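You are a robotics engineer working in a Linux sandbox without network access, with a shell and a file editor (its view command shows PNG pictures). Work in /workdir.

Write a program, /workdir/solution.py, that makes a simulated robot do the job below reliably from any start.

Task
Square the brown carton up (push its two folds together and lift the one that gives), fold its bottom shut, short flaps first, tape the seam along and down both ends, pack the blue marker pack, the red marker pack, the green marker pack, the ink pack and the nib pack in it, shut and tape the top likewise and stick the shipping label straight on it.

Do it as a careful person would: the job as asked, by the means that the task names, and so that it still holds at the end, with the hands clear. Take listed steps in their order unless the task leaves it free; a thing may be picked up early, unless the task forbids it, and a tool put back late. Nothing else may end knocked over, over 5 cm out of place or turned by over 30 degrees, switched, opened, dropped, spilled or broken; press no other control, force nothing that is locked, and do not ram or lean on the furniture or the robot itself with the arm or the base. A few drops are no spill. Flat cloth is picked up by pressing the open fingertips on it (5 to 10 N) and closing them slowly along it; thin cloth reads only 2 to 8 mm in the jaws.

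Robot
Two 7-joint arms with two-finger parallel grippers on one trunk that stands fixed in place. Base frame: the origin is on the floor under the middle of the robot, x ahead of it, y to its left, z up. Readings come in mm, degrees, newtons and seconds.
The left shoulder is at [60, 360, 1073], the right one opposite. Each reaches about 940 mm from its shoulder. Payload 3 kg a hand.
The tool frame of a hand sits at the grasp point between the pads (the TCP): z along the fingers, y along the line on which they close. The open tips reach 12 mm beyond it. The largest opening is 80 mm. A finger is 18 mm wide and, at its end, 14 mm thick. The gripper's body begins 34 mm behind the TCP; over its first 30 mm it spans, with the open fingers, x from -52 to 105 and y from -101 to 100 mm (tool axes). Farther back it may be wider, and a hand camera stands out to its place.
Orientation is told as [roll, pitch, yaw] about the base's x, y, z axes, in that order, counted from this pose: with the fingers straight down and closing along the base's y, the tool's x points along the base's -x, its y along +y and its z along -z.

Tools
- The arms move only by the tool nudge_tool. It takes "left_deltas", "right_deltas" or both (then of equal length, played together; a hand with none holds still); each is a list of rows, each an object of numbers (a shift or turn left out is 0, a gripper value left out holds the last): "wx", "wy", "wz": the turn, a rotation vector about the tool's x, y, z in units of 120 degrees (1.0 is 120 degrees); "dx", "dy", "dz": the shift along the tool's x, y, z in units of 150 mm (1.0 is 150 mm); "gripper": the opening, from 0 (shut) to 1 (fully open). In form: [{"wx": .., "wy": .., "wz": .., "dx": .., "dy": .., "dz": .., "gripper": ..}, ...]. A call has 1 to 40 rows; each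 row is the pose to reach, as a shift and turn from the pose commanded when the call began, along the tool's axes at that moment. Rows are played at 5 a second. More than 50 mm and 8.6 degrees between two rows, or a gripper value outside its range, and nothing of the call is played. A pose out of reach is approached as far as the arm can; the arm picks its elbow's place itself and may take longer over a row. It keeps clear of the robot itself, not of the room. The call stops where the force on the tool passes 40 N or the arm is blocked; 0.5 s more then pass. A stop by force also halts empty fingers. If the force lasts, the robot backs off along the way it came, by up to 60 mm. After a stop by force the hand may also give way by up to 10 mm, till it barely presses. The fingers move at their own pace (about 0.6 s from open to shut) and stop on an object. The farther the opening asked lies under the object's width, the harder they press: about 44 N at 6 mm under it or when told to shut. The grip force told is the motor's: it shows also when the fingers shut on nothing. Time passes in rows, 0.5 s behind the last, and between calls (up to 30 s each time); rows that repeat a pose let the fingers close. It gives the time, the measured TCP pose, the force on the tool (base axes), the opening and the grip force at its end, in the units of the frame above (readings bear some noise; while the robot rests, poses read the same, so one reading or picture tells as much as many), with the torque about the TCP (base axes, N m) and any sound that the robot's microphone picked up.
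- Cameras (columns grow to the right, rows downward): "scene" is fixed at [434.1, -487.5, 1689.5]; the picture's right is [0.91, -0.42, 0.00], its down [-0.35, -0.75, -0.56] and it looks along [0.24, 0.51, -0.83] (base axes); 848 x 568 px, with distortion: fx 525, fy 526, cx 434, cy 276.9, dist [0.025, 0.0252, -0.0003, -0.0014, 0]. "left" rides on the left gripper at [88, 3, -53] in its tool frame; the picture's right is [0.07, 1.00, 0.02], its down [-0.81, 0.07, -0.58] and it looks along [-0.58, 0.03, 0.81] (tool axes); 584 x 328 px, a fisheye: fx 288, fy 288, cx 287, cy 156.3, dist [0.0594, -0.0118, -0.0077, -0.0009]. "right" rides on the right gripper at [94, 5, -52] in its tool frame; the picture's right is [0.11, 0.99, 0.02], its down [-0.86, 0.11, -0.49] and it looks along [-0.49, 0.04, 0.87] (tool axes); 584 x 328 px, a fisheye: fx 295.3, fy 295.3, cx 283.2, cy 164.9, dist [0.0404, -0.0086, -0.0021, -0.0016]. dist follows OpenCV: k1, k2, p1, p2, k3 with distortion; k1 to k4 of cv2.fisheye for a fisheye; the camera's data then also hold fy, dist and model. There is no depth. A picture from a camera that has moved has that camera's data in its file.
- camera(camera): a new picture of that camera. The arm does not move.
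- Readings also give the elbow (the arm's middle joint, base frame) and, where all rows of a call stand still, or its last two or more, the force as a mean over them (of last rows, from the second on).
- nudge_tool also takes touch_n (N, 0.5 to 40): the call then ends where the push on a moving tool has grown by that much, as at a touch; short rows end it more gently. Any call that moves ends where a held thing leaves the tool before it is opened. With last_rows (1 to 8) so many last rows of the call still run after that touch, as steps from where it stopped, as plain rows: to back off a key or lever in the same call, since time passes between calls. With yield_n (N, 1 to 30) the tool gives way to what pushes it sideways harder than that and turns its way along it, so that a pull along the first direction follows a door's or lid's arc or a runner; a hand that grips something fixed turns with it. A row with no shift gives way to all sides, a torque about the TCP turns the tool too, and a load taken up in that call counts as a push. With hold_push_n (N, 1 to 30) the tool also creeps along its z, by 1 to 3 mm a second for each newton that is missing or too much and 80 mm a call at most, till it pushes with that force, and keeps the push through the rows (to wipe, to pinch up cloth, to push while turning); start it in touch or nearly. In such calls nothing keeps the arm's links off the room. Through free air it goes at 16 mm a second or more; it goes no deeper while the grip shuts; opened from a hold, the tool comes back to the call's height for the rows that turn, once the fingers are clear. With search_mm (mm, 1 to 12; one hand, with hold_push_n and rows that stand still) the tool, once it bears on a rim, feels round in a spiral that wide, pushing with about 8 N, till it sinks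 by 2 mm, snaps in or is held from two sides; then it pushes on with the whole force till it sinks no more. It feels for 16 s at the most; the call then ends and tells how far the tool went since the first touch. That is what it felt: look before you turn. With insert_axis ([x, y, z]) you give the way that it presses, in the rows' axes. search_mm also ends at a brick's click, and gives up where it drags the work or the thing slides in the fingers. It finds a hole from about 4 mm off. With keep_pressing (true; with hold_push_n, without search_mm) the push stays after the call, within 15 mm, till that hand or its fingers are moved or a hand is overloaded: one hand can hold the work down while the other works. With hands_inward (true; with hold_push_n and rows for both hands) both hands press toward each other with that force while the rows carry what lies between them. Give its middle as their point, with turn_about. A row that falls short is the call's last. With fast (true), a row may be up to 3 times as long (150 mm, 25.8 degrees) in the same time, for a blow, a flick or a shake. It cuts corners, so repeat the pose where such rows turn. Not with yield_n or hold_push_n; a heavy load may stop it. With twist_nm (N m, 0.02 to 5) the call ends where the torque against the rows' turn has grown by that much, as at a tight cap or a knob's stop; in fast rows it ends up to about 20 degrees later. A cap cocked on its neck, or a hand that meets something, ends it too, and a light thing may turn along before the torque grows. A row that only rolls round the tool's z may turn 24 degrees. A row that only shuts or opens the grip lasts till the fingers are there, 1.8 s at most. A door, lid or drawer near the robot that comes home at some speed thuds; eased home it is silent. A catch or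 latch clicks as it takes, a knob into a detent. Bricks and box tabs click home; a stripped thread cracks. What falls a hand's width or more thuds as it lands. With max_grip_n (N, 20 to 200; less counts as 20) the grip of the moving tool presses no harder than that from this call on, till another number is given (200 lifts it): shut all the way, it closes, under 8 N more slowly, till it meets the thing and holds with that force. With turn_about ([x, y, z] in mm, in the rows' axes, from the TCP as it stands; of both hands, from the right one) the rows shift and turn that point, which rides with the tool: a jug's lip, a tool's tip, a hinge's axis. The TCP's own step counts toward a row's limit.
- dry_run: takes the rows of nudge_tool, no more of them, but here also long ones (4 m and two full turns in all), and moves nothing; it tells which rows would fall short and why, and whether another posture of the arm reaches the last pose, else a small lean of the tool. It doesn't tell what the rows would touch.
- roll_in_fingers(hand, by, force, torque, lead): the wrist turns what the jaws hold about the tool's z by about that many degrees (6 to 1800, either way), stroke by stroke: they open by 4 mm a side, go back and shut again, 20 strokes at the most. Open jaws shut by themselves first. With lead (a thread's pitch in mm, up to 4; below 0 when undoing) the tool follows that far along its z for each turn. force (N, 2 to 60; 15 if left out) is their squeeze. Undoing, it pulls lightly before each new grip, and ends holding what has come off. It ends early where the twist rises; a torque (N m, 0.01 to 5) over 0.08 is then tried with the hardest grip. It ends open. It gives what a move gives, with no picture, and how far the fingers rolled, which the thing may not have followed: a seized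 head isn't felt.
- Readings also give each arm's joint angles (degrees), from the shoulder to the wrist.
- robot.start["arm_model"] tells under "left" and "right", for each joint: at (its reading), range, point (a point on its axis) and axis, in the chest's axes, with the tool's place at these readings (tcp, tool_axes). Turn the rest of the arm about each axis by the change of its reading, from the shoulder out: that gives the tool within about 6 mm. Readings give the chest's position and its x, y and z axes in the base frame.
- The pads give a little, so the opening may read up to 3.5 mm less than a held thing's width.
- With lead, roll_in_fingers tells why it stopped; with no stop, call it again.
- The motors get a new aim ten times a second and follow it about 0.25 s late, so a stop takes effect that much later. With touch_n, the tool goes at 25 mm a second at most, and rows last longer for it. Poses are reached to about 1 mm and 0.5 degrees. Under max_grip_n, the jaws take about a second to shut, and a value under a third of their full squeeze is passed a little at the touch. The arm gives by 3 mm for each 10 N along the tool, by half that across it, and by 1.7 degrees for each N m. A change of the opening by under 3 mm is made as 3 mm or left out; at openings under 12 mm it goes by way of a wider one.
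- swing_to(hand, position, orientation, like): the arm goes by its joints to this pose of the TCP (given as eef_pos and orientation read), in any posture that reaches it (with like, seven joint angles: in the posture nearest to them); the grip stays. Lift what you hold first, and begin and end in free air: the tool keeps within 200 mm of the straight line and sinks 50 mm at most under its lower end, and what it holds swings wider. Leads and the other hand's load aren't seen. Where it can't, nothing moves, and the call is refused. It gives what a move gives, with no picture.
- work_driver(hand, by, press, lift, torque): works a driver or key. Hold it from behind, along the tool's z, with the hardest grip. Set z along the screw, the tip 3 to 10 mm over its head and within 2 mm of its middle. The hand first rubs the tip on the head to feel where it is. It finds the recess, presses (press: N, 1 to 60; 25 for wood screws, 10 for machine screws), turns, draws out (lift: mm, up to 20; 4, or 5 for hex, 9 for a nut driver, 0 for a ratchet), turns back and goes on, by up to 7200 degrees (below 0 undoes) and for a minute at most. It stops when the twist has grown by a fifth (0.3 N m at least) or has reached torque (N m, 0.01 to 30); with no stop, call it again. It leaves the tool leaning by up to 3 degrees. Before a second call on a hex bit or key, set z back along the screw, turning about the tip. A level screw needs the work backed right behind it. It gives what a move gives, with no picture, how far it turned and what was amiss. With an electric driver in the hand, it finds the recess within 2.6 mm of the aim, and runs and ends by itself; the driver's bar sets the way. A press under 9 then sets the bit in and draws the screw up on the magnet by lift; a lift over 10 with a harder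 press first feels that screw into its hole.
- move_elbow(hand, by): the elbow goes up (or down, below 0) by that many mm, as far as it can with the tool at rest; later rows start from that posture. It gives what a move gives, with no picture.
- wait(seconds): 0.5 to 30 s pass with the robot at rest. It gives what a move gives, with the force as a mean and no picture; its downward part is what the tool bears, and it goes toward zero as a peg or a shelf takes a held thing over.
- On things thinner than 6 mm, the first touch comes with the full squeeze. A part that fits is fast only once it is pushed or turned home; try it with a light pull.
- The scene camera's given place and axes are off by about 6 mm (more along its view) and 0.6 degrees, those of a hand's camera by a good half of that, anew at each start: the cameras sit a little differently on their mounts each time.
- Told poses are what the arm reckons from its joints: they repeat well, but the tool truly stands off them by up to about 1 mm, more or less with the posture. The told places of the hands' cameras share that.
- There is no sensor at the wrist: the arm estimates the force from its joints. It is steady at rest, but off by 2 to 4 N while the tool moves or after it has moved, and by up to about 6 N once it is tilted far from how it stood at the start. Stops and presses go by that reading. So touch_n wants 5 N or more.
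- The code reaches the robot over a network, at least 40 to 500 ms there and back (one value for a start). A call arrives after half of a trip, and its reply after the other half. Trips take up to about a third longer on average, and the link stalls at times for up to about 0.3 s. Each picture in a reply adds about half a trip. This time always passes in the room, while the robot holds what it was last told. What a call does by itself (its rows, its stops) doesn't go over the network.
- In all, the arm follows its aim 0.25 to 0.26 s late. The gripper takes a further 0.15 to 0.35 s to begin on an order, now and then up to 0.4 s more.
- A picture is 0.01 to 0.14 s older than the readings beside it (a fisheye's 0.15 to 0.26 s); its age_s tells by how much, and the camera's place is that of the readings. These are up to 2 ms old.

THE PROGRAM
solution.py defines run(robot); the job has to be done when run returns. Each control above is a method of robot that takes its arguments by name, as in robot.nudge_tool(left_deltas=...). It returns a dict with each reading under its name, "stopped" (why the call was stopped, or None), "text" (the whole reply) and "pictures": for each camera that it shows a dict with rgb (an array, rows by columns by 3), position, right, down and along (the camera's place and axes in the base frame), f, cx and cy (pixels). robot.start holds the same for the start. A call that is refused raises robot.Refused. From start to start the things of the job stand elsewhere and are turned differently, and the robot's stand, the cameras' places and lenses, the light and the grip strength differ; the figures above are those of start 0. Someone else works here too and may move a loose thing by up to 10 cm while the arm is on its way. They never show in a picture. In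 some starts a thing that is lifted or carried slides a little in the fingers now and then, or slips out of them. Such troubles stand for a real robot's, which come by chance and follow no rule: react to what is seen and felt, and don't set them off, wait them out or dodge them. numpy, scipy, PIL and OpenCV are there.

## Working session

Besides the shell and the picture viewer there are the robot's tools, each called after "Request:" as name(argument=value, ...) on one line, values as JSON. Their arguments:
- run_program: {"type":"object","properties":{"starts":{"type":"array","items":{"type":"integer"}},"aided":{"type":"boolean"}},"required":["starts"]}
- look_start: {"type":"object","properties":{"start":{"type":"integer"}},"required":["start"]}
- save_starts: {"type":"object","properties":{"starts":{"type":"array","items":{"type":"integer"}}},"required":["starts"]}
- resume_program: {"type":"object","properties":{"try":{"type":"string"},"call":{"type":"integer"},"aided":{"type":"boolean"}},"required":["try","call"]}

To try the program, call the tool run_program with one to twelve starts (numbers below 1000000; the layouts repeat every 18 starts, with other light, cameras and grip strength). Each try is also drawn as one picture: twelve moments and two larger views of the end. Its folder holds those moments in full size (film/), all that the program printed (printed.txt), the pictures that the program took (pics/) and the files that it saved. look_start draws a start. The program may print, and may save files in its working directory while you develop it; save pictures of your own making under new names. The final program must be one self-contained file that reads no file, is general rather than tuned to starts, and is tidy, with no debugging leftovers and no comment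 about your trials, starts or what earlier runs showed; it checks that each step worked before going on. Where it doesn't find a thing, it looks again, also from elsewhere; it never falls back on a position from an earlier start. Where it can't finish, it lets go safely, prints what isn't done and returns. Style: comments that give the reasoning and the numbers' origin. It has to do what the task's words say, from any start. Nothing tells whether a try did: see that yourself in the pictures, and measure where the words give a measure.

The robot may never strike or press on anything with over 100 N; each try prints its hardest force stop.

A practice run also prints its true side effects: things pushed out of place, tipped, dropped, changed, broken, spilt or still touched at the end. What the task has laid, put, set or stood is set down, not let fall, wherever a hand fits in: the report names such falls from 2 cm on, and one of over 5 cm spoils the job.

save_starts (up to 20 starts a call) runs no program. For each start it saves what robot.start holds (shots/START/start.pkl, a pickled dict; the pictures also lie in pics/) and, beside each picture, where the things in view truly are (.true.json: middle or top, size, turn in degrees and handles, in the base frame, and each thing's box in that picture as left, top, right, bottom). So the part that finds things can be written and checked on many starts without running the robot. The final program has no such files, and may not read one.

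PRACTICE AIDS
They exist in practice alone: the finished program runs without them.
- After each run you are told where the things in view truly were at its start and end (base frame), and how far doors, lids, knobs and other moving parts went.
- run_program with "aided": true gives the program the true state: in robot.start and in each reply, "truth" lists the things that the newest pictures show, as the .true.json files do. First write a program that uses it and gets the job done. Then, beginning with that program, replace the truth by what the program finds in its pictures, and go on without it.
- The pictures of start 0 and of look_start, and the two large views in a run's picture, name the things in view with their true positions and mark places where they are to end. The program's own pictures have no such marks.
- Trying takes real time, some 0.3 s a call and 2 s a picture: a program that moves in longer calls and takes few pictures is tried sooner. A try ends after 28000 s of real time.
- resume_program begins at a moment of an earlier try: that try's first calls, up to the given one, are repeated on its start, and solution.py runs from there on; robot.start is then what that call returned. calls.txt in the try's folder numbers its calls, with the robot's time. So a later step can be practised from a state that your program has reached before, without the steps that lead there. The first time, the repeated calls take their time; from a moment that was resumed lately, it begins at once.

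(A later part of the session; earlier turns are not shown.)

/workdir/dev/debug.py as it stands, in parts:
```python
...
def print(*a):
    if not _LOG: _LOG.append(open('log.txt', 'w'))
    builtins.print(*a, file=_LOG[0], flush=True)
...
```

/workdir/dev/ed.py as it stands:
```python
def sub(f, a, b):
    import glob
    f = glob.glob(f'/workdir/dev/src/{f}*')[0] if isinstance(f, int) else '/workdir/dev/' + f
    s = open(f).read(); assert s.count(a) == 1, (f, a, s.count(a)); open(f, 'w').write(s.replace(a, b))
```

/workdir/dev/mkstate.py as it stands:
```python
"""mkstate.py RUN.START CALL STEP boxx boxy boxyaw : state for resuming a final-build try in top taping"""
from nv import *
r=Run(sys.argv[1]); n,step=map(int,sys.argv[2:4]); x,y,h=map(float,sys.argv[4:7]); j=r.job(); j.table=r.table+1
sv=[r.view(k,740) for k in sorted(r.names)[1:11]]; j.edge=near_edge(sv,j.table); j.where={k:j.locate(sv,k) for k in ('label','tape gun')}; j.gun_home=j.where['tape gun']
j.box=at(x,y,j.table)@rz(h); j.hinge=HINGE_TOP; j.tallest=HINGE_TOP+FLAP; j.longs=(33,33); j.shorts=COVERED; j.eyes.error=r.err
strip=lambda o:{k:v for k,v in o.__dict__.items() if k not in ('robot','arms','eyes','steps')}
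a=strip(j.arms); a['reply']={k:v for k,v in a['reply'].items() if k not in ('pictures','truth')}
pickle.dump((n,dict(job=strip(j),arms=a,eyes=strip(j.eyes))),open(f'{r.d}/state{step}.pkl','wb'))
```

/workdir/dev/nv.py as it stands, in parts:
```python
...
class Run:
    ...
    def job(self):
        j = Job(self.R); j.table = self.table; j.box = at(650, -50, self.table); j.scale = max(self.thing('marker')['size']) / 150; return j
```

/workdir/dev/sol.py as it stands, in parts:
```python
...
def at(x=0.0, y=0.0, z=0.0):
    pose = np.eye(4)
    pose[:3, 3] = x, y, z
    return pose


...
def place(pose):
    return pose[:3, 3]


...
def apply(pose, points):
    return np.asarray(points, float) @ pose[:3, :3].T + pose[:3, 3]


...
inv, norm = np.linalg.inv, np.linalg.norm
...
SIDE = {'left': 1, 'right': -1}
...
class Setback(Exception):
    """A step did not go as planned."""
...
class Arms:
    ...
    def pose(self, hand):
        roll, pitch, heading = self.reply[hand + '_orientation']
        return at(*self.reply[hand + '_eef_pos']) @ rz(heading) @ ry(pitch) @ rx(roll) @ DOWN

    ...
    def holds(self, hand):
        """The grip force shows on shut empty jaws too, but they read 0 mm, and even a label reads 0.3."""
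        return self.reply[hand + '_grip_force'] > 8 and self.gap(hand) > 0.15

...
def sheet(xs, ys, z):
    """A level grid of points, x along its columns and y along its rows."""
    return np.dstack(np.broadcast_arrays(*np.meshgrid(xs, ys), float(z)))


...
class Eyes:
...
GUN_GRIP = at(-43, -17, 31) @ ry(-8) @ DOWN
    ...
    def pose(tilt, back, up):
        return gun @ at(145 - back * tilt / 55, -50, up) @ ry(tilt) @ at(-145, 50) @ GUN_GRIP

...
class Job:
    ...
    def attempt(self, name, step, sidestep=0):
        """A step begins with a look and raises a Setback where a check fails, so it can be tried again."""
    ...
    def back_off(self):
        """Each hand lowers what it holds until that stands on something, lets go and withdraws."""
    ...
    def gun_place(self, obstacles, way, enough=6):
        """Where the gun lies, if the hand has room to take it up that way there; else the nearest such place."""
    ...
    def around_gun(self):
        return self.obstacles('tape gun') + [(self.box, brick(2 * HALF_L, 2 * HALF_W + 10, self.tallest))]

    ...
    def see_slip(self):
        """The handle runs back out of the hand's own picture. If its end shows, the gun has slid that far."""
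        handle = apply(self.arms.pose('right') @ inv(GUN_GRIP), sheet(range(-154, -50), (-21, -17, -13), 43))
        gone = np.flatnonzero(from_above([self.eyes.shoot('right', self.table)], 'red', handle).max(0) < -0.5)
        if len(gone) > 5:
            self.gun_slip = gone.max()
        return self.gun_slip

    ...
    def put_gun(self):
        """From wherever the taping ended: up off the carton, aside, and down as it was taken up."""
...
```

View /workdir/tmp/m.png

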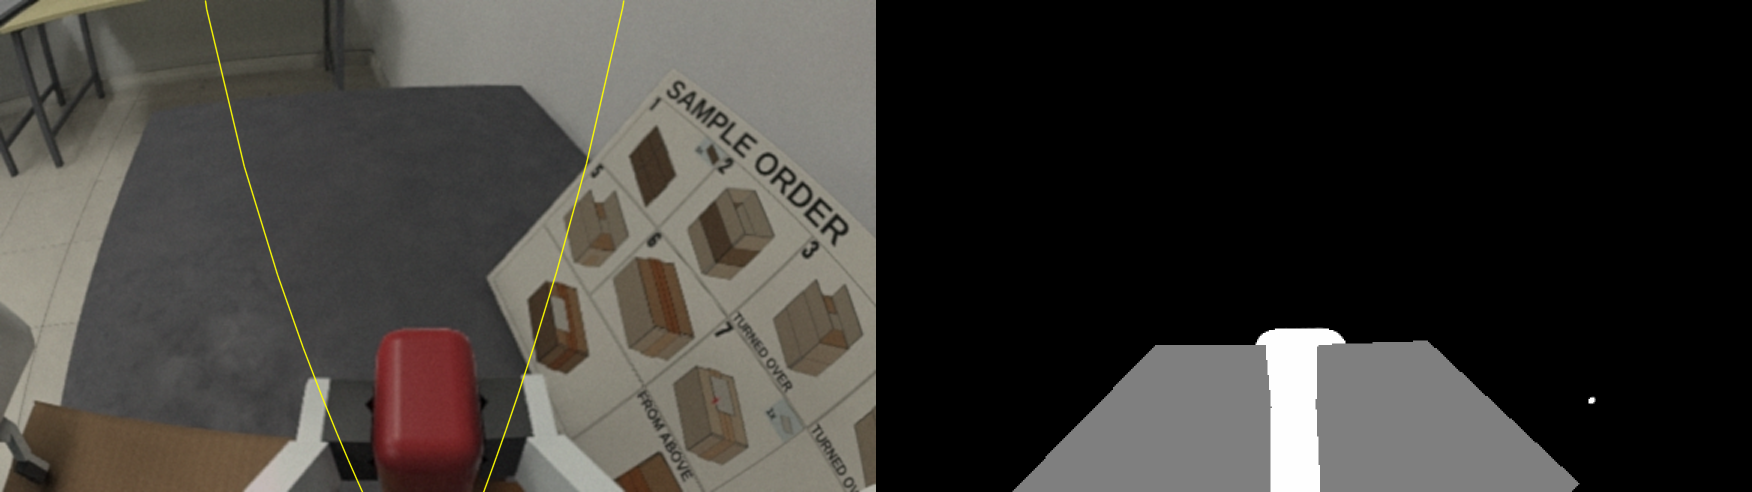

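```bash
cd /workdir/dev; python3 - <<'E'
from ed import sub
sub(50,'''        """The handle runs back out of the hand's own picture. If its end shows, the gun has slid that far."""
        handle = apply(self.arms.pose('right') @ inv(GUN_GRIP), sheet(range(-154, -50), (-21, -17, -13), 43))
''','''        """The handle runs back out of the hand's own picture. If its end shows, the gun has slid that far.
        The camera looks at the end from behind, so the outline is that of the handle's far face."""
        handle = apply(self.arms.pose('right') @ inv(GUN_GRIP), sheet(range(-154, -40), (-21, -17, -13), 15))
''')
E
awk 'length>120{print FILENAME": "FNR}' src/*.py
cat > x.py <<'E'

def extra(job):
    SPY.step = 'taping'
    arms = job.arms; arms.reply = SPY.start; arms.aim = {h: arms.pose(h) for h in SIDE}; SPY.n = 569
    job.gun_home = job.where['tape gun']
    job.where['tape gun'] = job.gun_place(job.around_gun(), gun_rise)
    print('slip', job.see_slip())
    try: job.put_gun()
    except Setback as e: print('SETBACK put', e)
    job.back_off()
    for k, s in enumerate((0, 15, -15, 0, 25)):
        print('== attempt', k, SPY.n)
        if job.attempt('taping', job.tape_seam, s): print('OK', SPY.n); break
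    print(job.attempt('return', job.return_gun, 0))
E
python3 build.py from=122.250:18 last=18 x=x.py
```

```text
resume 122_start250 call 569
```

Request:
resume_program(try="122_start250", call=569, aided=true)

```text
start 250: the program ran to its end; ended at 1403 s after 135 calls; force stops 0; side effects: none; picture: runs/126_start250/film.png
truly, at the start (base frame, mm): brown carton middle [708.0, 71.0, 745.0], turned -94.0 degrees; marker pack middle [623.0, 334.0, 755.0], turned -76.0 degrees; brown carton inside top [663.0, 74.0, 822.0], turned -94.0 degrees; marker pack middle [702.0, 348.0, 755.0], turned -85.0 degrees; marker pack middle [805.0, 325.0, 755.0], turned -84.0 degrees; ink pack middle [871.0, 333.0, 764.0], turned -82.0 degrees; nib pack middle [890.0, 216.0, 764.0], turned -73.0 degrees; shipping label middle [793.0, -410.0, 819.0], turned -92.0 degrees; brown carton right bottom flap middle [611.0, -108.0, 748.0], turned to -0.0 degrees (shut 90.0, open 0.0); brown carton back bottom flap middle [609.0, -73.0, 754.0], turned to 0.0 degrees (shut 90.0, open 0.0); brown carton back wall middle [698.0, -79.0, 754.0], turned to 178.0 degrees (shut 90.0, open 0.0); red tape gun middle [702.0, -266.0, 773.0], turned 3.0 degrees; brown carton front bottom flap middle [619.0, 77.0, 745.0], turned to 0.0 degrees (shut 90.0, open 0.0); brown carton back top flap middle [787.0, -84.0, 754.0], turned to 0.0 degrees (shut 90.0, open 0.0); brown carton left bottom flap middle [625.0, 111.0, 752.0], turned to 0.0 degrees (shut 90.0, open 0.0); brown carton left wall middle [710.0, 106.0, 752.0], turned to 2.0 degrees (shut 90.0, open 0.0)
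truly, at the end (base frame, mm): brown carton middle [647.0, -100.0, 796.0], turned 164.0 degrees; marker pack middle [655.0, -55.0, 762.0], turned 152.0 degrees; nib pack middle [687.0, -61.0, 794.0], turned -26.0 degrees; shipping label middle [793.0, -410.0, 819.0], turned -92.0 degrees; brown carton front top flap middle [654.0, -74.0, 874.0], turned to 45.2 degrees (shut 90.0, open 0.0)
truly, parts that move: brown carton right bottom flap turns from 90 (shut) to 0 (open) degrees: -0 at the start, -0 to 107.5 on the way, 89.7 at the end; brown carton back bottom flap turns from 90 (shut) to 0 (open) degrees: 0 at the start, -2.3 to 90.3 on the way, 90 at the end; brown carton back wall turns from 90 (shut) to 0 (open) degrees: 178 at the start, 45 to 178 on the way, 90.1 at the end; brown carton front bottom flap turns from 90 (shut) to 0 (open) degrees: 0 at the start, -1.9 to 90.3 on the way, 90 at the end; brown carton back top flap turns from 90 (shut) to 0 (open) degrees: 0 at the start, -103.8 to 90 on the way, 44.7 at the end; brown carton left bottom flap turns from 90 (shut) to 0 (open) degrees: 0 at the start, 0 to 109.8 on the way, 89.7 at the end; brown carton left wall turns from 90 (shut) to 0 (open) degrees: 2 at the start, 2 to 135 on the way, 89.9 at the end; brown carton left top flap turns from 90 (shut) to 0 (open) degrees: 0 at the start, -5.8 to 102.3 on the way, 86.5 at the end
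```

```bash
cd /workdir; cat runs/126_start250/log.txt | cut -c1-220; cat dev/t.sh
```

```text
== end call=569 t=0 real=0 lab[220,-339,74,13,0,73,74] c=[648,-100,796],165,90 bb=90 bt=90 bw=90 fb=90 ft=90 lt=90 rb=90
slip 0.0
  NOTE 571 ['carry_gun:1396', 'put_gun:1481'] stopped in row 4 (right hand): the held thing left the tool; the commanded pose is now the measured one
== attempt 0 584
  box: [670,-25,-16] moved [2,1,-1] [46,50] m0.91 err [1.9,1.4,3.0,0.3] bt=45 bw fb ft=45 lt=86 rt=86 rw  m[2,32,17,-12,0,28] m[-6,-33,17,-12,0,28] m[-11,31,39,-12,0,51] i[-56,-25,49,-10,0,69] n[26,-30,49,-10,0,69]
  tape gun: [922,-100,140] m0.71 find err [1.1,-2.0,1.0,0.5]
  tape gun: [921,-99,140] m0.92 find err [0.2,-1.1,1.0,0.3]
  NOTE 605 ['travel:878', 'slide_gun:1324'] right hand out of reach, approached as far as the arm can: row 3 (row 3: the arm is stretched; short by 40.0 mm and 0.0 degrees)
taping: the arm stopped (out of reach)
  NOTE 607 ['let_go:891', 'release:848'] right hand out of reach, approached as far as the arm can: row 2 (row 2: the arm is stretched; short by 7.0 mm and 0.0 degrees)
== attempt 1 610
  box: [670,-25,-16] moved [0,0,0] [47,50] m0.89 err [2.0,1.4,3.0,0.2] bt=45 ft=45 lt=86 lw rt=86 rw  m[2,32,17,-12,0,28] m[-7,-33,17,-12,0,28] m[-11,31,39,-12,0,51] i[-56,-25,49,-10,0,69] n[26,-30,49,-10,0,69]
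  tape gun: [921,-100,140] m0.95 find err [0.2,-1.9,1.0,0.1]
  NOTE 625 ['travel:878', 'slide_gun:1324'] right hand out of reach, approached as far as the arm can: row 3 (row 3: the arm is stretched; short by 40.0 mm and 0.0 degrees)
taping: the arm stopped (out of reach)
  NOTE 627 ['let_go:891', 'release:848'] right hand out of reach, approached as far as the arm can: row 2 (row 2: the arm is stretched; short by 13.0 mm and 0.0 degrees)
== attempt 2 630
  box: [670,-26,-16] moved [0,-1,0] [46,50] m0.92 err [1.8,0.2,3.0,0.3] bt=45 bw ft=45 lt=86 rt=86 rw  m[2,33,17,-12,0,28] m[-6,-32,17,-12,0,28] m[-11,32,39,-12,0,51] i[-56,-24,49,-10,0,69] n[26,-29,49,-10,0,69]
  tape gun: [922,-100,141] m0.92 find err [0.6,-1.5,1.0,0.7]
  NOTE 645 ['travel:878', 'slide_gun:1324'] right hand out of reach, approached as far as the arm can: row 3 (row 3: the arm is stretched; short by 41.0 mm and 0.0 degrees)
taping: the arm stopped (out of reach)
  NOTE 647 ['let_go:891', 'release:848'] right hand out of reach, approached as far as the arm can: row 2 (row 2: the arm is stretched; short by 7.0 mm and 0.0 degrees)
== attempt 3 650
  box: [670,-25,-16] moved [0,2,0] [45,50] m0.91 err [2.2,1.9,3.0,0.3] bt=45 bw fb ft=45 lt=86 rt=86 rw  m[2,31,17,-12,0,28] m[-7,-33,17,-12,0,28] m[-11,31,39,-12,0,51] i[-57,-26,49,-10,0,69] n[26,-31,49,-10,0,69]
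  tape gun: [921,-99,140] m0.92 find err [0.3,-1.1,1.0,0.2]
  NOTE 665 ['travel:878', 'slide_gun:1324'] right hand out of reach, approached as far as the arm can: row 3 (row 3: the arm is stretched; short by 40.0 mm and 0.0 degrees)
taping: the arm stopped (out of reach)
  NOTE 667 ['let_go:891', 'release:848'] right hand out of reach, approached as far as the arm can: row 2 (row 2: the arm is stretched; short by 7.0 mm and 0.0 degrees)
== attempt 4 670
  box: [669,-25,-15] moved [-1,-1,0] [47,50] m0.87 err [1.5,1.3,3.0,0.6] bt=45 ft=45 lt=86 lw rt=86 rw  m[3,32,17,-13,0,28] m[-6,-33,17,-13,0,28] m[-10,31,39,-13,0,51] i[-56,-25,49,-11,0,69] n[27,-30,49,-11,0,69]
  tape gun: [921,-100,140] m0.94 find err [0.1,-1.7,1.0,0.3]
  NOTE 685 ['travel:878', 'slide_gun:1324'] right hand out of reach, approached as far as the arm can: row 3 (row 3: the arm is stretched; short by 40.0 mm and 0.0 degrees)
taping: the arm stopped (out of reach)
  NOTE 687 ['let_go:891', 'release:848'] right hand out of reach, approached as far as the arm can: row 2 (row 2: the arm is stretched; short by 7.0 mm and 0.0 degrees)
  tape gun: [921,-99,141] m0.92 find err [0.1,-1.4,1.0,0.5]
  NOTE 699 ['travel:878', 'slide_gun:1324'] right hand out of reach, approached as far as the arm can: row 3 (row 3: the arm is stretched; short by 40.0 mm and 0.0 degrees)
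return: the arm stopped (out of reach)
  NOTE 701 ['let_go:891', 'release:848'] right hand out of reach, approached as far as the arm can: row 3 (row 3: the arm is stretched; short by 13.0 mm and 0.0 degrees)
False
#!/bin/bash
# t.sh run.start first last [keep: q T c]: trace lines
r=${1%%.*}; s=${1##*.}; d=$(ls -d /workdir/runs/$(printf %03d $r)_start$s); k=${4:-x}
awk -v a=$2 -v b=$3 '$1>=a && $1<=b' $d/trace.txt | grep -v ' cam ' | sed -E "s/ (bb|fb|lb|rb|lw|rw|bw)=90//g; s/<[a-z_<>]*:[0-9]+//; s/hardest press.*N//; s/ G\[.*\]\[[^]]*\]//" | { [[ $k == *q* ]] && cat || sed -E 's/ q\[[^]]*\]//g'; } | { [[ $k == *T* ]] && cat || sed -E 's/ T\[[^]]*\]//g'; } | { [[ $k == *c* ]] && cat || sed -E 's/ c=[^!]*//'; } | cut -c1-${W:-220}
```

View /workdir/runs/126_start250/film.png

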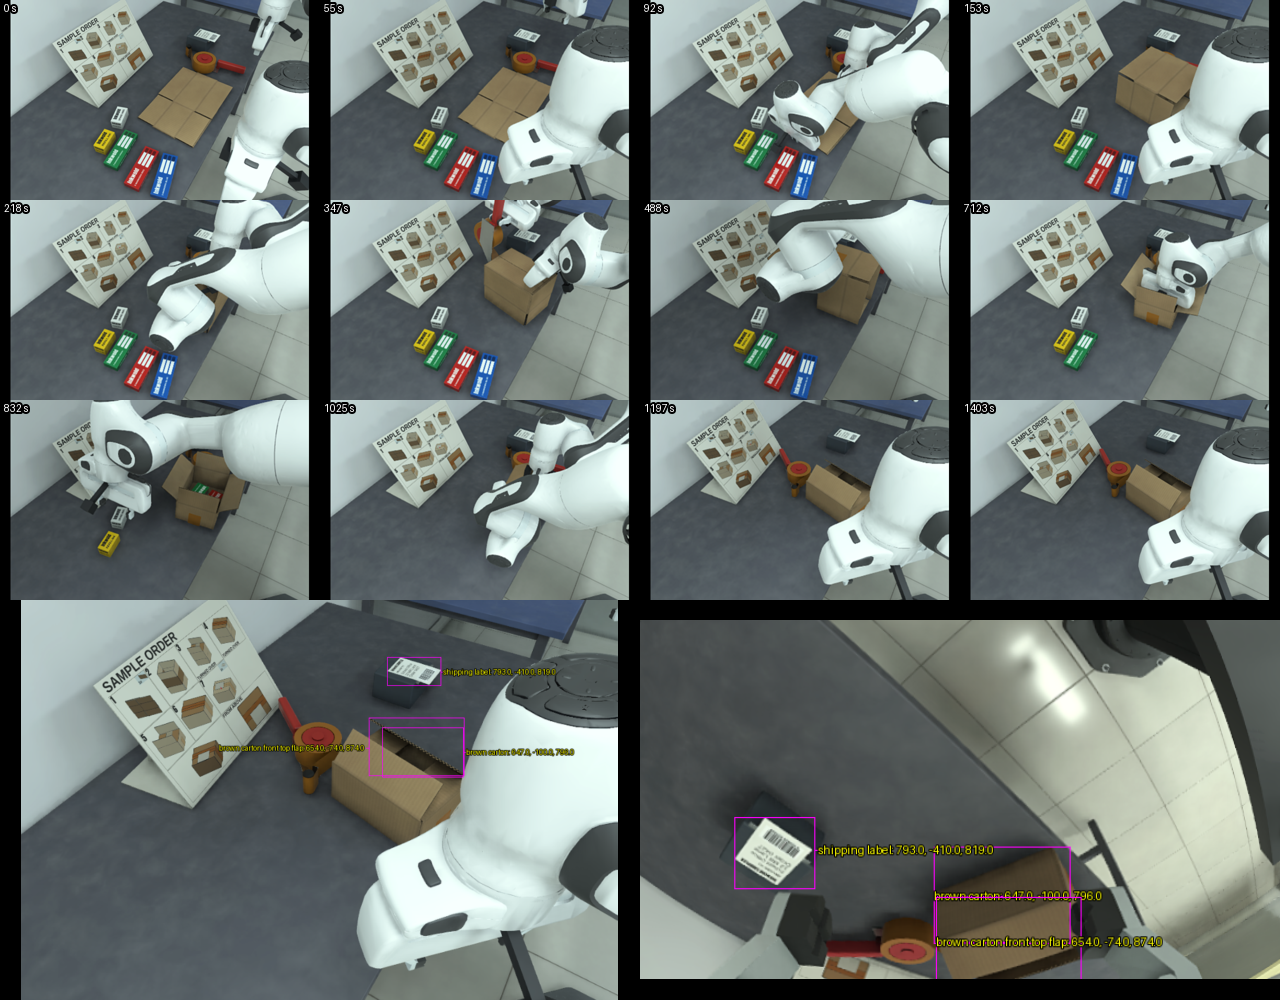

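```bash
cd /workdir; head -16 runs/126_start250/trace.txt | cut -c1-330; ls runs/126_start250/pics | head -5; sed -n 560,580p runs/122_start250/calls.txt | cut -c1-200; cat runs/122_start250/printed.txt; cp $(ls runs/126_start250/pics/*right.png | head -1) tmp/m.png
```

```text
570 see_slip:1402 cam right
571 carry_gun:1396<put_gun:1481 R[852,-80,314] e[-0.1,-0.4,1.4] F[-3,1,0] g0.0 T[0.3,-0.3,-0.5] q[4,48,9,69,88,60,64] c=[647,-100,796],164,90 bb=90 !! stopped in row 4 (right hand): the held thing left the tool; the commanded pose is now the measured one heard: thud|stopped in row 4 (right hand): the held thing left the tool; th
572 travel:867<rest:881 L[593,-6,255] e[-0.3,0.1,0.0] F[0,0,0] g29.4 T[-0.1,0.3,0.1] q[32,13,2,121,-21,24,36] c=[647,-100,796],164,90 bb=90
573 travel:873<rest:881 L[450,400,335] swing e[0.0,0.1,-0.1] F[0,0,1] t2.9 q[0,-28,-5,145,-3,62,-49] c=[647,-100,796],164,90 bt=45
574 travel:878<rest:881 L[450,400,335] e[0.1,-0.0,-0.1] F[0,-1,1] g80.0 T[0.1,0.2,0.1] q[0,-28,-5,145,-3,62,-49] c=[647,-100,796],164,90 bt=45
575 carry_gun:1396<put_gun:1485 R[644,-286,272] e[0.7,-1.0,0.3] F[-4,2,0] g0.0 T[-0.1,-0.4,0.1] q[5,47,2,56,2,124,4] c=[647,-100,796],164,90 bt=45
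576 see_slip:1402<put_gun:1486 cam right
577 put_gun:1487 R[561,-291,31] e[0.8,-0.7,-0.1] F[0,1,-2] g0.0 T[-0.1,0.0,-0.2] q[10,26,-2,139,0,7,5] c=[647,-100,796],164,90 fb=90
578 put_gun:1488 R[561,-291,31] e[0.9,-0.7,0.1] F[0,1,-2] g56.0 T[-0.2,0.0,-0.2] q[10,26,-2,139,0,7,5] c=[647,-100,796],164,90 fb=90
579 put_gun:1489 R[561,-291,131] e[0.5,-0.8,0.1] F[1,2,-2] g56.0 T[-0.2,0.1,-0.1] q[11,10,-3,142,-1,20,6] c=[647,-100,796],164,90 fb=90
580 let_go:890<release:848 R[561,-291,131] e[0.5,-0.6,-0.1] F[0,2,-2] g64.0 T[-0.2,0.1,-0.1] q[11,10,-3,142,-1,20,6] c=[647,-100,796],164,90 fb=90
581 let_go:891<release:848 R[554,-291,181] e[1.0,-0.2,-0.4] F[0,1,-3] g64.0 T[-0.2,0.0,-0.2] q[11,2,-3,143,-2,27,6] c=[647,-100,796],164,90 bt=45
582 travel:867<rest:881 R[554,-291,253] e[-0.1,-0.5,0.1] F[0,2,-4] g64.0 T[-0.3,0.1,-0.2] q[11,-6,-3,140,-2,38,6] c=[647,-100,796],164,90 bt=45
583 travel:873<rest:881 R[450,-400,335] swing e[-0.2,-0.1,-0.2] F[-1,1,-2] t2.3 q[0,-28,-5,145,-3,62,-49] c=[647,-100,796],164,90 ft=45
584 travel:878<rest:881 R[450,-400,335] e[-0.1,0.0,-0.3] F[-1,1,-2] g80.0 T[-0.1,-0.0,-0.0] q[0,-28,-5,145,-3,62,-49] c=[647,-100,796],164,90 ft=45
585 travel:873<look:905 R[567,-259,395] swing e[0.2,0.1,-0.3] F[-1,0,-2] t2.3 q[10,-11,-2,123,9,62,-55] c=[647,-100,796],164,90 bt=45
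629_right.json
629_right.png
635_right.json
635_right.png
647_left.json
560 1130.5 s nudge_tool
561 1134.7 s nudge_tool
562 1137.4 s nudge_tool
563 1140.5 s swing_to
564 1141.8 s nudge_tool
565 1143.1 s nudge_tool
566 1146.2 s nudge_tool
567 1147.7 s nudge_tool
568 1149.2 s nudge_tool
569 1150.8 s nudge_tool
570 1152.1 s nudge_tool
571 1153.9 s nudge_tool
572 1155.5 s nudge_tool
573 1157.0 s nudge_tool
574 1159.9 s swing_to
575 1161.8 s nudge_tool
576 1168.9 s nudge_tool
577 1171.3 s nudge_tool
578 1172.6 s nudge_tool
579 1175.0 s nudge_tool
580 1176.5 s nudge_tool
packing the red marker pack: the arm stopped (stopped in row 4 (left hand): the held thing left the tool; the commanded pose is now the measured one)
taping the top: the arm stopped (stopped in row 9 (right hand): the force on the tool passed its limit at 47 N (the readings are from after the stop); the commanded pose is now the measured one)
```

View /workdir/tmp/m.png

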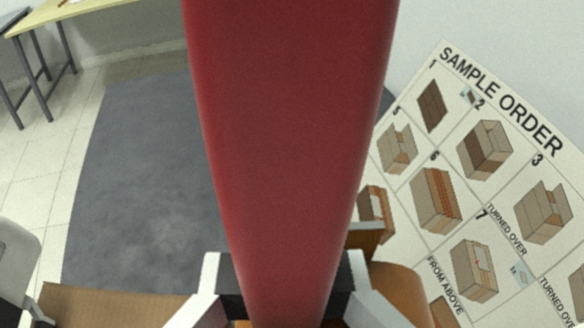

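```bash
cd /workdir/dev; cat mcg.py; cat g3.py; sed -n 568,590p ../runs/126_start250/calls.txt; for r in 112_start213 112_start216 122_start244 122_start247; do echo $r; cut -c1-130 ../runs/$r/printed.txt; done
```

```text
"""Monte-Carlo of the fallen-gun planner: mcg.py N [seed]"""
import os; os.environ['OMP_NUM_THREADS']='1'
from nv import *
from multiprocessing import Pool
def layouts():
    f='/workdir/tmp/layouts.pkl'
    if not os.path.exists(f):
        L=[]
        for run in [f'122.{s}' for s in range(242,254)]+[f'120.{s}' for s in range(236,242)]:
            r=Run(run); j=r.job(); sv=[r.view(k,740) for k in sorted(r.names)[1:11]]
            j.box=j.locate(sv,'flat carton'); j.edge=near_edge(sv,r.table); j.where={n:j.locate(sv,n) for n in (*PACKS,'label','tape gun')}
            for hinge in (HINGE_BOTTOM,HINGE_TOP):
                j.hinge=hinge; j.tallest=hinge+FLAP
                if hinge==HINGE_TOP: j.where={n:j.where[n] for n in ('label','tape gun')}
                needs=[('right',roller(HALF_L+40,hinge-55,0)),('right',roller(-HALF_L-40,hinge-40,-50)),('left',hold_top(hinge))]
                guns=j.gun_place(j.obstacles('tape gun'),gun_rise),j.where['tape gun']
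                j.box=j.station(ALONG,needs,[(g,GUN_ROOM) for g in guns]); j.gun_home=j.where['tape gun']; j.took=j.gun_place(j.around_gun(),gun_rise)
                L.append((run,{k:(dict(v) if k=='where' else v) for k,v in j.__dict__.items() if k not in('arms','eyes')}))
        pickle.dump(L,open(f,'wb'))
    return pickle.load(open(f,'rb'))
class MA:
    def __init__(s,j): s.j=j; s.aim={'right':REST['right']}
    def gap(s,h): return 24
    def grip(s,h,g): return 24
    def press(s,*a): s.aim['right']=at(z=-10)@s.aim['right']
    def move(s,ways,**k):
        w=ways['right']
        for p in (w if isinstance(w,list) else [w]):
            p=p[0] if isinstance(p,tuple) else p; f=sys._getframe(1); who=f.f_code.co_name+'<'+f.f_back.f_code.co_name
            if spare_reach('right',p)<-3: raise Setback(f'reach {who}')
            if clearance(hand_points(p,40),s.j.around_gun())<-5: raise Setback(f'hit {who}')
            s.aim['right']=p
class MJ(Job):
    def __init__(s,d): s.__dict__.update(d); s.where=dict(s.where); s.arms=MA(s)
    def find_gun(s): return s.where['tape gun']
    def travel(s,goals,**k):
        p=goals['right'][0]
        if spare_reach('right',p)<-3: raise Setback('reach travel<'+sys._getframe(1).f_code.co_name)
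        s.arms.aim['right']=p
body=np.vstack([HANDLE,ROLL,ROLLER,surface(GUN[2])])
def case(seed):
    g=np.random.default_rng(seed); run,d=LAY[g.integers(len(LAY))]; j=MJ(d)
    while True:
        rest=g.choice([0,1,1,2,2]); top=gun_rise(j.took)[-1]; hand=blend(top,j.box@GUN_ASIDE,g.random()) if g.random()<.75 else blend(j.box@GUN_ASIDE,j.box@roller(ROLLER_AT_END+16,130,0),g.random())
        nose=apply(hand@inv(GUN_GRIP),(141,-50,29))[:2]+g.normal(0,25,2)
        h=bearing((hand@inv(GUN_GRIP))[:,1])-90+(g.normal(0,20) if rest==0 else 180+g.normal(0,25) if rest==1 else -90+g.normal(0,35))
        G=rz(h)@GUN_RESTS[rest]; G=at(*nose-apply(G,(141,-50,29))[:2],j.table)@G
        if clearance(apply(G,body),j.around_gun())>1 and j.on_table(apply(G,[AXLE]))>20: break
    j.where['tape gun']=G; return run,rest,j
def one(seed):
    run,rest,j=case(seed); G=j.where['tape gun']
    try: j.fetch_gun(); j.clear_gun(gun_rise); res='ok'
    except Setback as e: res=str(e)
    return seed,run,j.hinge,rest,place(G)[:2].round().tolist(),round(yaw(G)),res
LAY=layouts()
if __name__=='__main__':
    import collections
    s0=int(sys.argv[2]) if sys.argv[2:] else 0
    with Pool(2) as p: R=p.map(one,range(s0,s0+int(sys.argv[1])),1)
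    pickle.dump(R,open('/workdir/tmp/mcg.pkl','wb'))
    for k,v in sorted(collections.Counter((int(x[3]),x[-1]) for x in R).items()): print(k,v,[(x[0],*map(int,x[4]),x[5]) for x in R if (x[3],x[-1])==k][:5] if k[1]!='ok' else '')
from mcg import *
def draw(j,hist,title):
    im=np.full((380,380,3),60,np.uint8); px=lambda P:np.round(np.c_[(200-P[:,1])/2,(1200-P[:,0])/2]).astype(np.int32)
    cv2.polylines(im,[px(apply(j.edge,[(0,-700,0),(0,700,0)]))],False,(200,200,200))
    for p,c in j.around_gun(): cv2.fillConvexPoly(im,cv2.convexHull(px(apply(p,c))),(90,130,170))
    for G,col in [(j.gun_home,(130,130,130))]+list(zip(hist,[(0,0,255),(0,160,255),(0,255,255),(0,255,0)]+[(255,200,0)]*9)):
        for part in placed(G,[HANDLE,ROLL,ROLLER]): cv2.polylines(im,[cv2.convexHull(px(part))],True,col)
    return cv2.putText(im,title,(2,14),0,.45,(255,255,255))
def go(seed):
    run,rest,j=case(seed); hist=[]
    def fg():
        G=j.where['tape gun']
        if not hist or hist[-1] is not G: hist.append(G)
        return G
    j.find_gun=fg
    try: j.fetch_gun(); j.clear_gun(gun_rise); res='ok'
    except Setback as e: res=str(e)
    leaning=j.gun_home@at(40,52)@rx(30)@at(0,29,86)@DOWN
    print(seed,run,j.hinge,rest,res,[(*place(G)[:2].round().astype(int).tolist(),round(yaw(G))) for G in hist],'lean',round(spare_reach('right',leaning)),flush=True)
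    return draw(j,hist,f'{seed} r{rest} {res}')
if __name__=='__main__':
    with Pool(2) as p: out(p.map(go,[int(a) for a in sys.argv[1:]],1),5)
568 1149.2 s nudge_tool
569 1150.8 s nudge_tool
570 1151.0 s camera
571 1153.0 s nudge_tool
572 1154.7 s nudge_tool
573 1157.6 s swing_to
574 1159.5 s nudge_tool
575 1166.8 s nudge_tool
576 1167.0 s camera
577 1175.0 s nudge_tool
578 1177.2 s nudge_tool
579 1178.5 s nudge_tool
580 1180.4 s nudge_tool
581 1181.9 s nudge_tool
582 1183.0 s nudge_tool
583 1185.3 s swing_to
584 1186.8 s nudge_tool
585 1189.1 s swing_to
586 1191.4 s swing_to
587 1193.9 s nudge_tool
588 1194.1 s camera
589 1194.5 s camera
590 1196.3 s swing_to
112_start213
taping the bottom: the arm stopped (stopped in row 25 (right hand): the held thing left the tool; the commanded pose is now the me
taping the bottom: the arm stopped (stopped in row 5 (right hand): the held thing left the tool; the commanded pose is now the mea
taping the bottom: there is no room to take the tape gun up
taping the bottom: there is no room to take the tape gun up
taping the bottom: there is no room to take the tape gun up
taping the bottom: there is no room to take the tape gun up
not done: taping the bottom, tipping the carton, standing the carton on its bottom, folding the long top flaps out, packing the bl
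112_start216
squaring the carton up: the fingers missed the folds
taping the top: the arm stopped (stopped in row 5 (right hand): the held thing left the tool; the commanded pose is now the measur
122_start244
taping the bottom: the tape was not cut
taping the bottom: the arm stopped (stopped in row 6 (right hand): the held thing left the tool; the commanded pose is now the mea
packing the ink pack: the arm stopped (stopped in row 5 (left hand): the held thing left the tool; the commanded pose is now the m
taping the top: the arm stopped (stopped in row 24 (right hand): the held thing left the tool; the commanded pose is now the measu
122_start247
taping the top: the arm stopped (stopped in row 24 (right hand): the held thing left the tool; the commanded pose is now the measu
taping the top: the arm stopped (out of reach)
taping the top: the arm stopped (out of reach)
taping the top: the arm stopped (out of reach)
taping the top: the arm stopped (out of reach)
taping the top: the arm stopped (out of reach)
not done: taping the top, sliding the tape gun to where it lay, laying the label on, pressing the label down, taking the hands awa
```

```bash
cd /workdir/dev; python3 - <<'E'
from ed import sub
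sub(50,'''        handle = apply(self.arms.pose('right') @ inv(GUN_GRIP), sheet(range(-154, -40), (-21, -17, -13), 15))
''','''        if not self.arms.holds('right'):
            raise Setback('the tape gun has slipped out of the fingers')
        handle = apply(self.arms.pose('right') @ inv(GUN_GRIP), sheet(range(-154, -40), (-21, -17, -13), 15))
''')
sub(50,'''        clear = at(z=max(0, self.table + self.hinge + 240 + self.gun_slip - place(now)[2])) @ clear
''','''        clear = at(z=max(0, self.table + self.hinge + 240 + self.see_slip() - place(now)[2])) @ clear
''')
E
sed -i 's/SPY.n = 569/SPY.n = 571/' x.py; python3 build.py from=122.250:18 last=18 x=x.py
```

```text
resume 122_start250 call 569
```

Request:
resume_program(try="122_start250", call=571, aided=true)

```text
start 250: the program ran to its end; ended at 1372 s after 106 calls; force stops 0; side effects: none; picture: runs/127_start250/film.png
truly, at the start (base frame, mm): brown carton middle [708.0, 71.0, 745.0], turned -94.0 degrees; marker pack middle [623.0, 334.0, 755.0], turned -76.0 degrees; brown carton inside top [663.0, 74.0, 822.0], turned -94.0 degrees; marker pack middle [702.0, 348.0, 755.0], turned -85.0 degrees; marker pack middle [805.0, 325.0, 755.0], turned -84.0 degrees; ink pack middle [871.0, 333.0, 764.0], turned -82.0 degrees; nib pack middle [890.0, 216.0, 764.0], turned -73.0 degrees; shipping label middle [793.0, -410.0, 819.0], turned -92.0 degrees; brown carton right bottom flap middle [611.0, -108.0, 748.0], turned to -0.0 degrees (shut 90.0, open 0.0); brown carton back bottom flap middle [609.0, -73.0, 754.0], turned to 0.0 degrees (shut 90.0, open 0.0); brown carton back wall middle [698.0, -79.0, 754.0], turned to 178.0 degrees (shut 90.0, open 0.0);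 red tape gun middle [702.0, -266.0, 773.0], turned 3.0 degrees; brown carton front bottom flap middle [619.0, 77.0, 745.0], turned to 0.0 degrees (shut 90.0, open 0.0); brown carton back top flap middle [787.0, -84.0, 754.0], turned to 0.0 degrees (shut 90.0, open 0.0); brown carton left bottom flap middle [625.0, 111.0, 752.0], turned to 0.0 degrees (shut 90.0, open 0.0); brown carton left wall middle [710.0, 106.0, 752.0], turned to 2.0 degrees (shut 90.0, open 0.0)
truly, at the end (base frame, mm): brown carton middle [649.0, -100.0, 796.0], turned 164.0 degrees; shipping label middle [793.0, -410.0, 819.0], turned -92.0 degrees; red tape gun middle [704.0, -265.0, 773.0], turned 3.0 degrees; brown carton front top flap middle [659.0, -63.0, 847.0], turned to 90.1 degrees (shut 90.0, open 0.0); brown carton right top flap middle [598.0, -6.0, 843.0], turned to 90.0 degrees (shut 90.0, open 0.0); label feeder middle [819.0, -411.0, 781.0], turned -92.0 degrees; brown carton left top flap middle [740.0, -46.0, 843.0], turned to 90.0 degrees (shut 90.0, open 0.0); brown carton back top flap middle [680.0, 11.0, 846.0], turned to 90.3 degrees (shut 90.0, open 0.0); brown carton right wall middle [562.0, 4.0, 796.0], turned to 89.8 degrees (shut 90.0, open 0.0); brown carton left wall middle [777.0, -56.0, 796.0], turned to 89.8 degrees (shut 90.0, open 0.0)
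truly, parts that move: brown carton right bottom flap turns from 90 (shut) to 0 (open) degrees: -0 at the start, -0 to 89.7 on the way, 89.7 at the end; brown carton back bottom flap turns from 90 (shut) to 0 (open) degrees: 0 at the start, 0 to 90 on the way, 90 at the end; brown carton back wall turns from 90 (shut) to 0 (open) degrees: 178 at the start, 90.1 to 178 on the way, 90.2 at the end; brown carton front bottom flap turns from 90 (shut) to 0 (open) degrees: 0 at the start, 0 to 0 on the way, 0 at the end; brown carton back top flap turns from 90 (shut) to 0 (open) degrees: 0 at the start, 0 to 90.3 on the way, 90.3 at the end; brown carton left bottom flap turns from 90 (shut) to 0 (open) degrees: 0 at the start, 0 to 0 on the way, 0 at the end; brown carton left wall turns from 90 (shut) to 0 (open) degrees: 2 at the start, 2 to 89.9 on the way, 89.8 at the end; brown carton right top flap turns from 90 (shut) to 0 (open) degrees: 89.7 at the start, 86.6 to 90 on the way, 90 at the end
```

```bash
cd /workdir; cat runs/127_start250/log.txt | cut -c1-170; dev/t.sh 127.250 572 584; grep -c see_slip runs/127_start250/trace.txt; cd dev; python3 mkstate.py 122.247 594 18 677 31 -15; cat > x.py <<'E'

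def extra(job):
    SPY.step = 'taping'
    arms = job.arms; arms.reply = SPY.start; arms.aim = {h: arms.pose(h) for h in SIDE}
    job.gun_home = job.where['tape gun']
    job.where['tape gun'] = job.gun_place(job.around_gun(), gun_rise)
    for k, s in enumerate((0, 15, -15, 0, 25)):
        print('== attempt', k, SPY.n)
        if job.attempt('taping', job.tape_seam, s): print('OK', SPY.n); break
    print(job.attempt('return', job.return_gun, 0))
E
python3 build.py from=122.247:18 last=18 x=x.py
```

```text
== end call=569 t=0 real=0 lab[220,-339,74,13,0,73,74] c=[648,-100,796],165,90 bt=90 ft=90 lt=90 lw=90 rb=90 rt=90 rw=90
slip 0.0
== attempt 0 587
  box: [670,-25,-16] moved [2,1,-1] [50,51] m0.9 err [0.5,0.9,3.0,-1.1] bt=46 bw ft=46 lt=87 rt=87 rw  n[26,-30,49,-10,0,69]
  tape gun: [701,-265,3] m0.91 find err [-1.4,-1.4,1.0,-0.2]
  box: [670,-26,-16] moved [1,-1,0] [93,93] m0.91 err [0.1,-0.3,3.0,-0.1] bt bw ft lt rt rw 
OK 667
  tape gun: [703,-266,2] m0.9 find err [-0.9,-0.5,1.0,-0.6]
True
573 carry_gun:1396 lF[1,0,13] R[816,-69,253] e[0.5,-0.7,0.1] F[-2,0,-6] g22.1
574 travel:867 L[593,-5,255] e[-0.3,0.8,-5.4] F[1,0,-1] g29.4
575 travel:873 L[450,400,335] swing e[0.1,0.0,-0.4] F[1,-1,1] t2.9
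576 travel:878 L[450,400,335] e[0.2,-0.1,-0.6] F[1,-1,1] g80.0
578 carry_gun:1396 R[644,-286,272] e[-0.6,0.2,-0.4] F[-2,0,-6] g22.1
580 put_gun:1489 R[659,-285,31] e[-1.8,0.9,-0.3] F[0,0,-7] g22.1
581 put_gun:1490 R[659,-285,31] e[-0.9,0.9,-0.2] F[0,0,-2] g56.0
582 put_gun:1491 R[659,-285,131] e[-1.0,0.9,-1.3] F[0,1,-4] g56.0
583 let_go:890 R[659,-285,131] e[-0.9,1.0,-1.1] F[0,1,-3] g64.0
584 let_go:891 R[652,-285,181] e[-1.0,0.6,-1.2] F[0,1,-4] g64.0
6
resume 122_start247 call 594
```

Request:
resume_program(try="122_start247", call=594, aided=true)

```text
start 247: the program ran to its end; ended at 1604 s after 217 calls; force stops 0; side effects: none; picture: runs/128_start247/film.png
truly, at the start (base frame, mm): brown carton middle [665.0, 104.0, 733.0], turned -71.0 degrees; marker pack middle [777.0, 362.0, 742.0], turned 91.0 degrees; brown carton inside top [623.0, 90.0, 810.0], turned -71.0 degrees; marker pack middle [700.0, 340.0, 742.0], turned -83.0 degrees; marker pack middle [622.0, 376.0, 742.0], turned 94.0 degrees; ink pack middle [941.0, 374.0, 750.0], turned -127.0 degrees; nib pack middle [845.0, 386.0, 750.0], turned -80.0 degrees; shipping label middle [762.0, -413.0, 807.0], turned -93.0 degrees; brown carton back bottom flap middle [629.0, -66.0, 742.0], turned to 0.0 degrees (shut 90.0, open 0.0); brown carton left bottom flap middle [573.0, 110.0, 740.0], turned to 0.0 degrees (shut 90.0, open 0.0); brown carton back wall middle [713.0, -38.0, 742.0], turned to 178.0 degrees (shut 90.0, open 0.0); brown carton left wall middle [653.0, 138.0, 740.0], turned to 2.0 degrees (shut 90.0, open 0.0); brown carton front bottom flap middle [581.0, 76.0, 733.0], turned to 0.0 degrees (shut 90.0, open 0.0); red tape gun middle [732.0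, -240.0, 761.0], turned 41.0 degrees; brown carton left top flap middle [734.0, 165.0, 740.0], turned to 0.0 degrees (shut 90.0, open 0.0); brown carton back top flap middle [797.0, -9.0, 742.0], turned to 0.0 degrees (shut 90.0, open 0.0)
truly, at the end (base frame, mm): brown carton middle [659.0, -42.0, 784.0], turned 165.0 degrees; shipping label middle [764.0, -412.0, 807.0], turned -93.0 degrees; red tape gun middle [734.0, -241.0, 761.0], turned 41.0 degrees; brown carton front top flap middle [669.0, -5.0, 834.0], turned to 90.2 degrees (shut 90.0, open 0.0); label feeder middle [789.0, -414.0, 769.0], turned -93.0 degrees; brown carton left top flap middle [750.0, 13.0, 831.0], turned to 90.0 degrees (shut 90.0, open 0.0); brown carton right top flap middle [608.0, 51.0, 831.0], turned to 90.0 degrees (shut 90.0, open 0.0); brown carton back top flap middle [689.0, 70.0, 834.0], turned to 90.3 degrees (shut 90.0, open 0.0); brown carton left wall middle [787.0, 3.0, 784.0], turned to 89.9 degrees (shut 90.0, open 0.0); brown carton right wall middle [571.0, 61.0, 784.0], turned to 89.9 degrees (shut 90.0, open 0.0)
truly, parts that move: brown carton back bottom flap turns from 90 (shut) to 0 (open) degrees: 0 at the start, -2.3 to 90.1 on the way, 90 at the end; brown carton left bottom flap turns from 90 (shut) to 0 (open) degrees: 0 at the start, 0 to 109.5 on the way, 89.7 at the end; brown carton back wall turns from 90 (shut) to 0 (open) degrees: 178 at the start, 45 to 178 on the way, 90.1 at the end; brown carton left wall turns from 90 (shut) to 0 (open) degrees: 2 at the start, 2 to 135 on the way, 89.9 at the end; brown carton front bottom flap turns from 90 (shut) to 0 (open) degrees: 0 at the start, -0.2 to 90.1 on the way, 90 at the end; brown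 carton left top flap turns from 90 (shut) to 0 (open) degrees: 0 at the start, -5.7 to 102.3 on the way, 90 at the end; brown carton back top flap turns from 90 (shut) to 0 (open) degrees: 0 at the start, -105.2 to 90.3 on the way, 90.3 at the end; brown carton front top flap turns from 90 (shut) to 0 (open) degrees: 0 at the start, -101.1 to 90.3 on the way, 90.2 at the end
```

```bash
cd /workdir; cat runs/128_start247/log.txt | cut -c1-190; ls runs/127_start250/pics | head -6
```

```text
== end call=594 t=0 real=0 lab[197,-407,74,12,0,73,74] c=[658,-42,784],165,90
== attempt 0 594
  box: [679,32,-15] moved [2,1,0] [37,35] m0.94 err [1.0,-0.2,3.0,-0.4] bt=33 bw ft=34 lt=85 rt=85 rw  m[12,37,16,-13,0,26] m[-10,-32,16,-14,0,26] m[-3,38,36,-12,0,47] i[-55,-22,45,-12,0,63]
  tape gun: [932,-289,169] m0.77 find err [4.6,-3.5,71.9,-0.6]
  tape gun: [932,-294,169] m0.87 find err [3.9,0.7,71.9,0.2]
  tape gun: [734,-196,166] m0.55 find err [4.5,-0.1,56.9,0.1]
  tape gun: [738,-241,38] m0.94 find err [0.4,-1.0,1.0,0.2]
  tape gun: [699,-212,38] m0.94 find err [0.7,-0.9,1.0,0.2]
  NOTE 725 ['carry_gun:1396', 'put_gun:1487'] stopped in row 32 (right hand): the held thing left the tool; the commanded pose is now the measured one
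taping: the arm stopped (stopped in row 32 (right hand): the held thing left the tool; the commanded pose is now the measured one)
== attempt 1 729
  tape gun: [925,-181,-152] m0.55 find err [-12.5,23.9,114.0,-0.2]
  tape gun: [925,-181,-152] m0.22 find err [-12.0,24.2,114.0,-0.1]
  tape gun: [866,-183,-172] m0.48 find err [-2.3,27.6,114.0,-0.3]
  REFUSED 763 swing_to ['travel:873', 'tip_gun:1367', 'fetch_gun:1378'] it found no way there; nothing moved
  tape gun: [751,-271,16] m0.94 find err [-0.7,-2.0,1.0,-0.2]
  tape gun: [733,-243,41] m0.93 find err [-1.2,-2.1,1.0,-0.4]
  box: [680,31,-15] moved [0,-1,0] [92,97] m0.95 err [0.7,-1.1,3.0,-0.2] bt bw ft lt rt rw  m[13,38,16,-13,0,26] m[-10,-32,16,-14,0,26] m[-2,38,36,-12,0,47] i[-56,-22,45,-12,0,63] n[25,-28,4
OK 800
  tape gun: [733,-243,41] m0.93 find err [-0.6,-1.6,1.0,-0.5]
True
632_right.json
632_right.png
637_right.json
637_right.png
639_right.json
639_right.png
```

View /workdir/runs/128_start247/film.png

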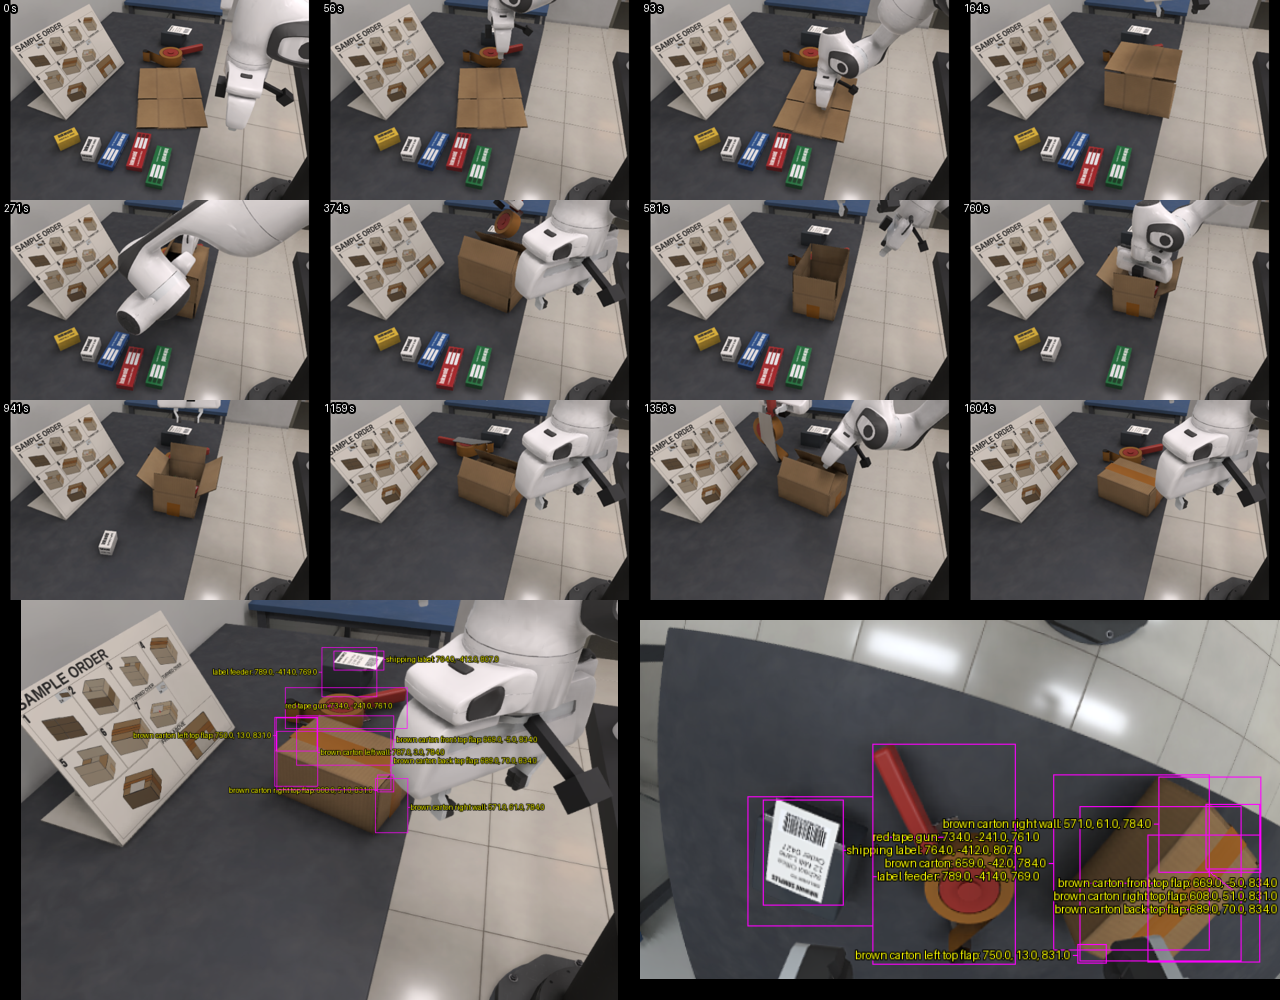

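```bash
cd /workdir/dev; cat > x.py <<'E'

def extra(job):
    SPY.step = 'taping'
    arms = job.arms; arms.reply = SPY.start; arms.aim = {h: arms.pose(h) for h in SIDE}; SPY.n = 572
    job.gun_home = job.where['tape gun']
    job.where['tape gun'] = job.gun_place(job.around_gun(), gun_rise)
    try: job.put_gun()
    except Setback as e: print('SETBACK put', e)
    print('slip', job.gun_slip)
    job.back_off()
    for k, s in enumerate((0, 15, -15, 0, 25)):
        print('== attempt', k, SPY.n)
        if job.attempt('taping', job.tape_seam, s): print('OK', SPY.n); break
    print(job.attempt('return', job.return_gun, 0))
E
python3 build.py from=122.250:18 last=18 x=x.py
```

```text
resume 122_start250 call 569
```

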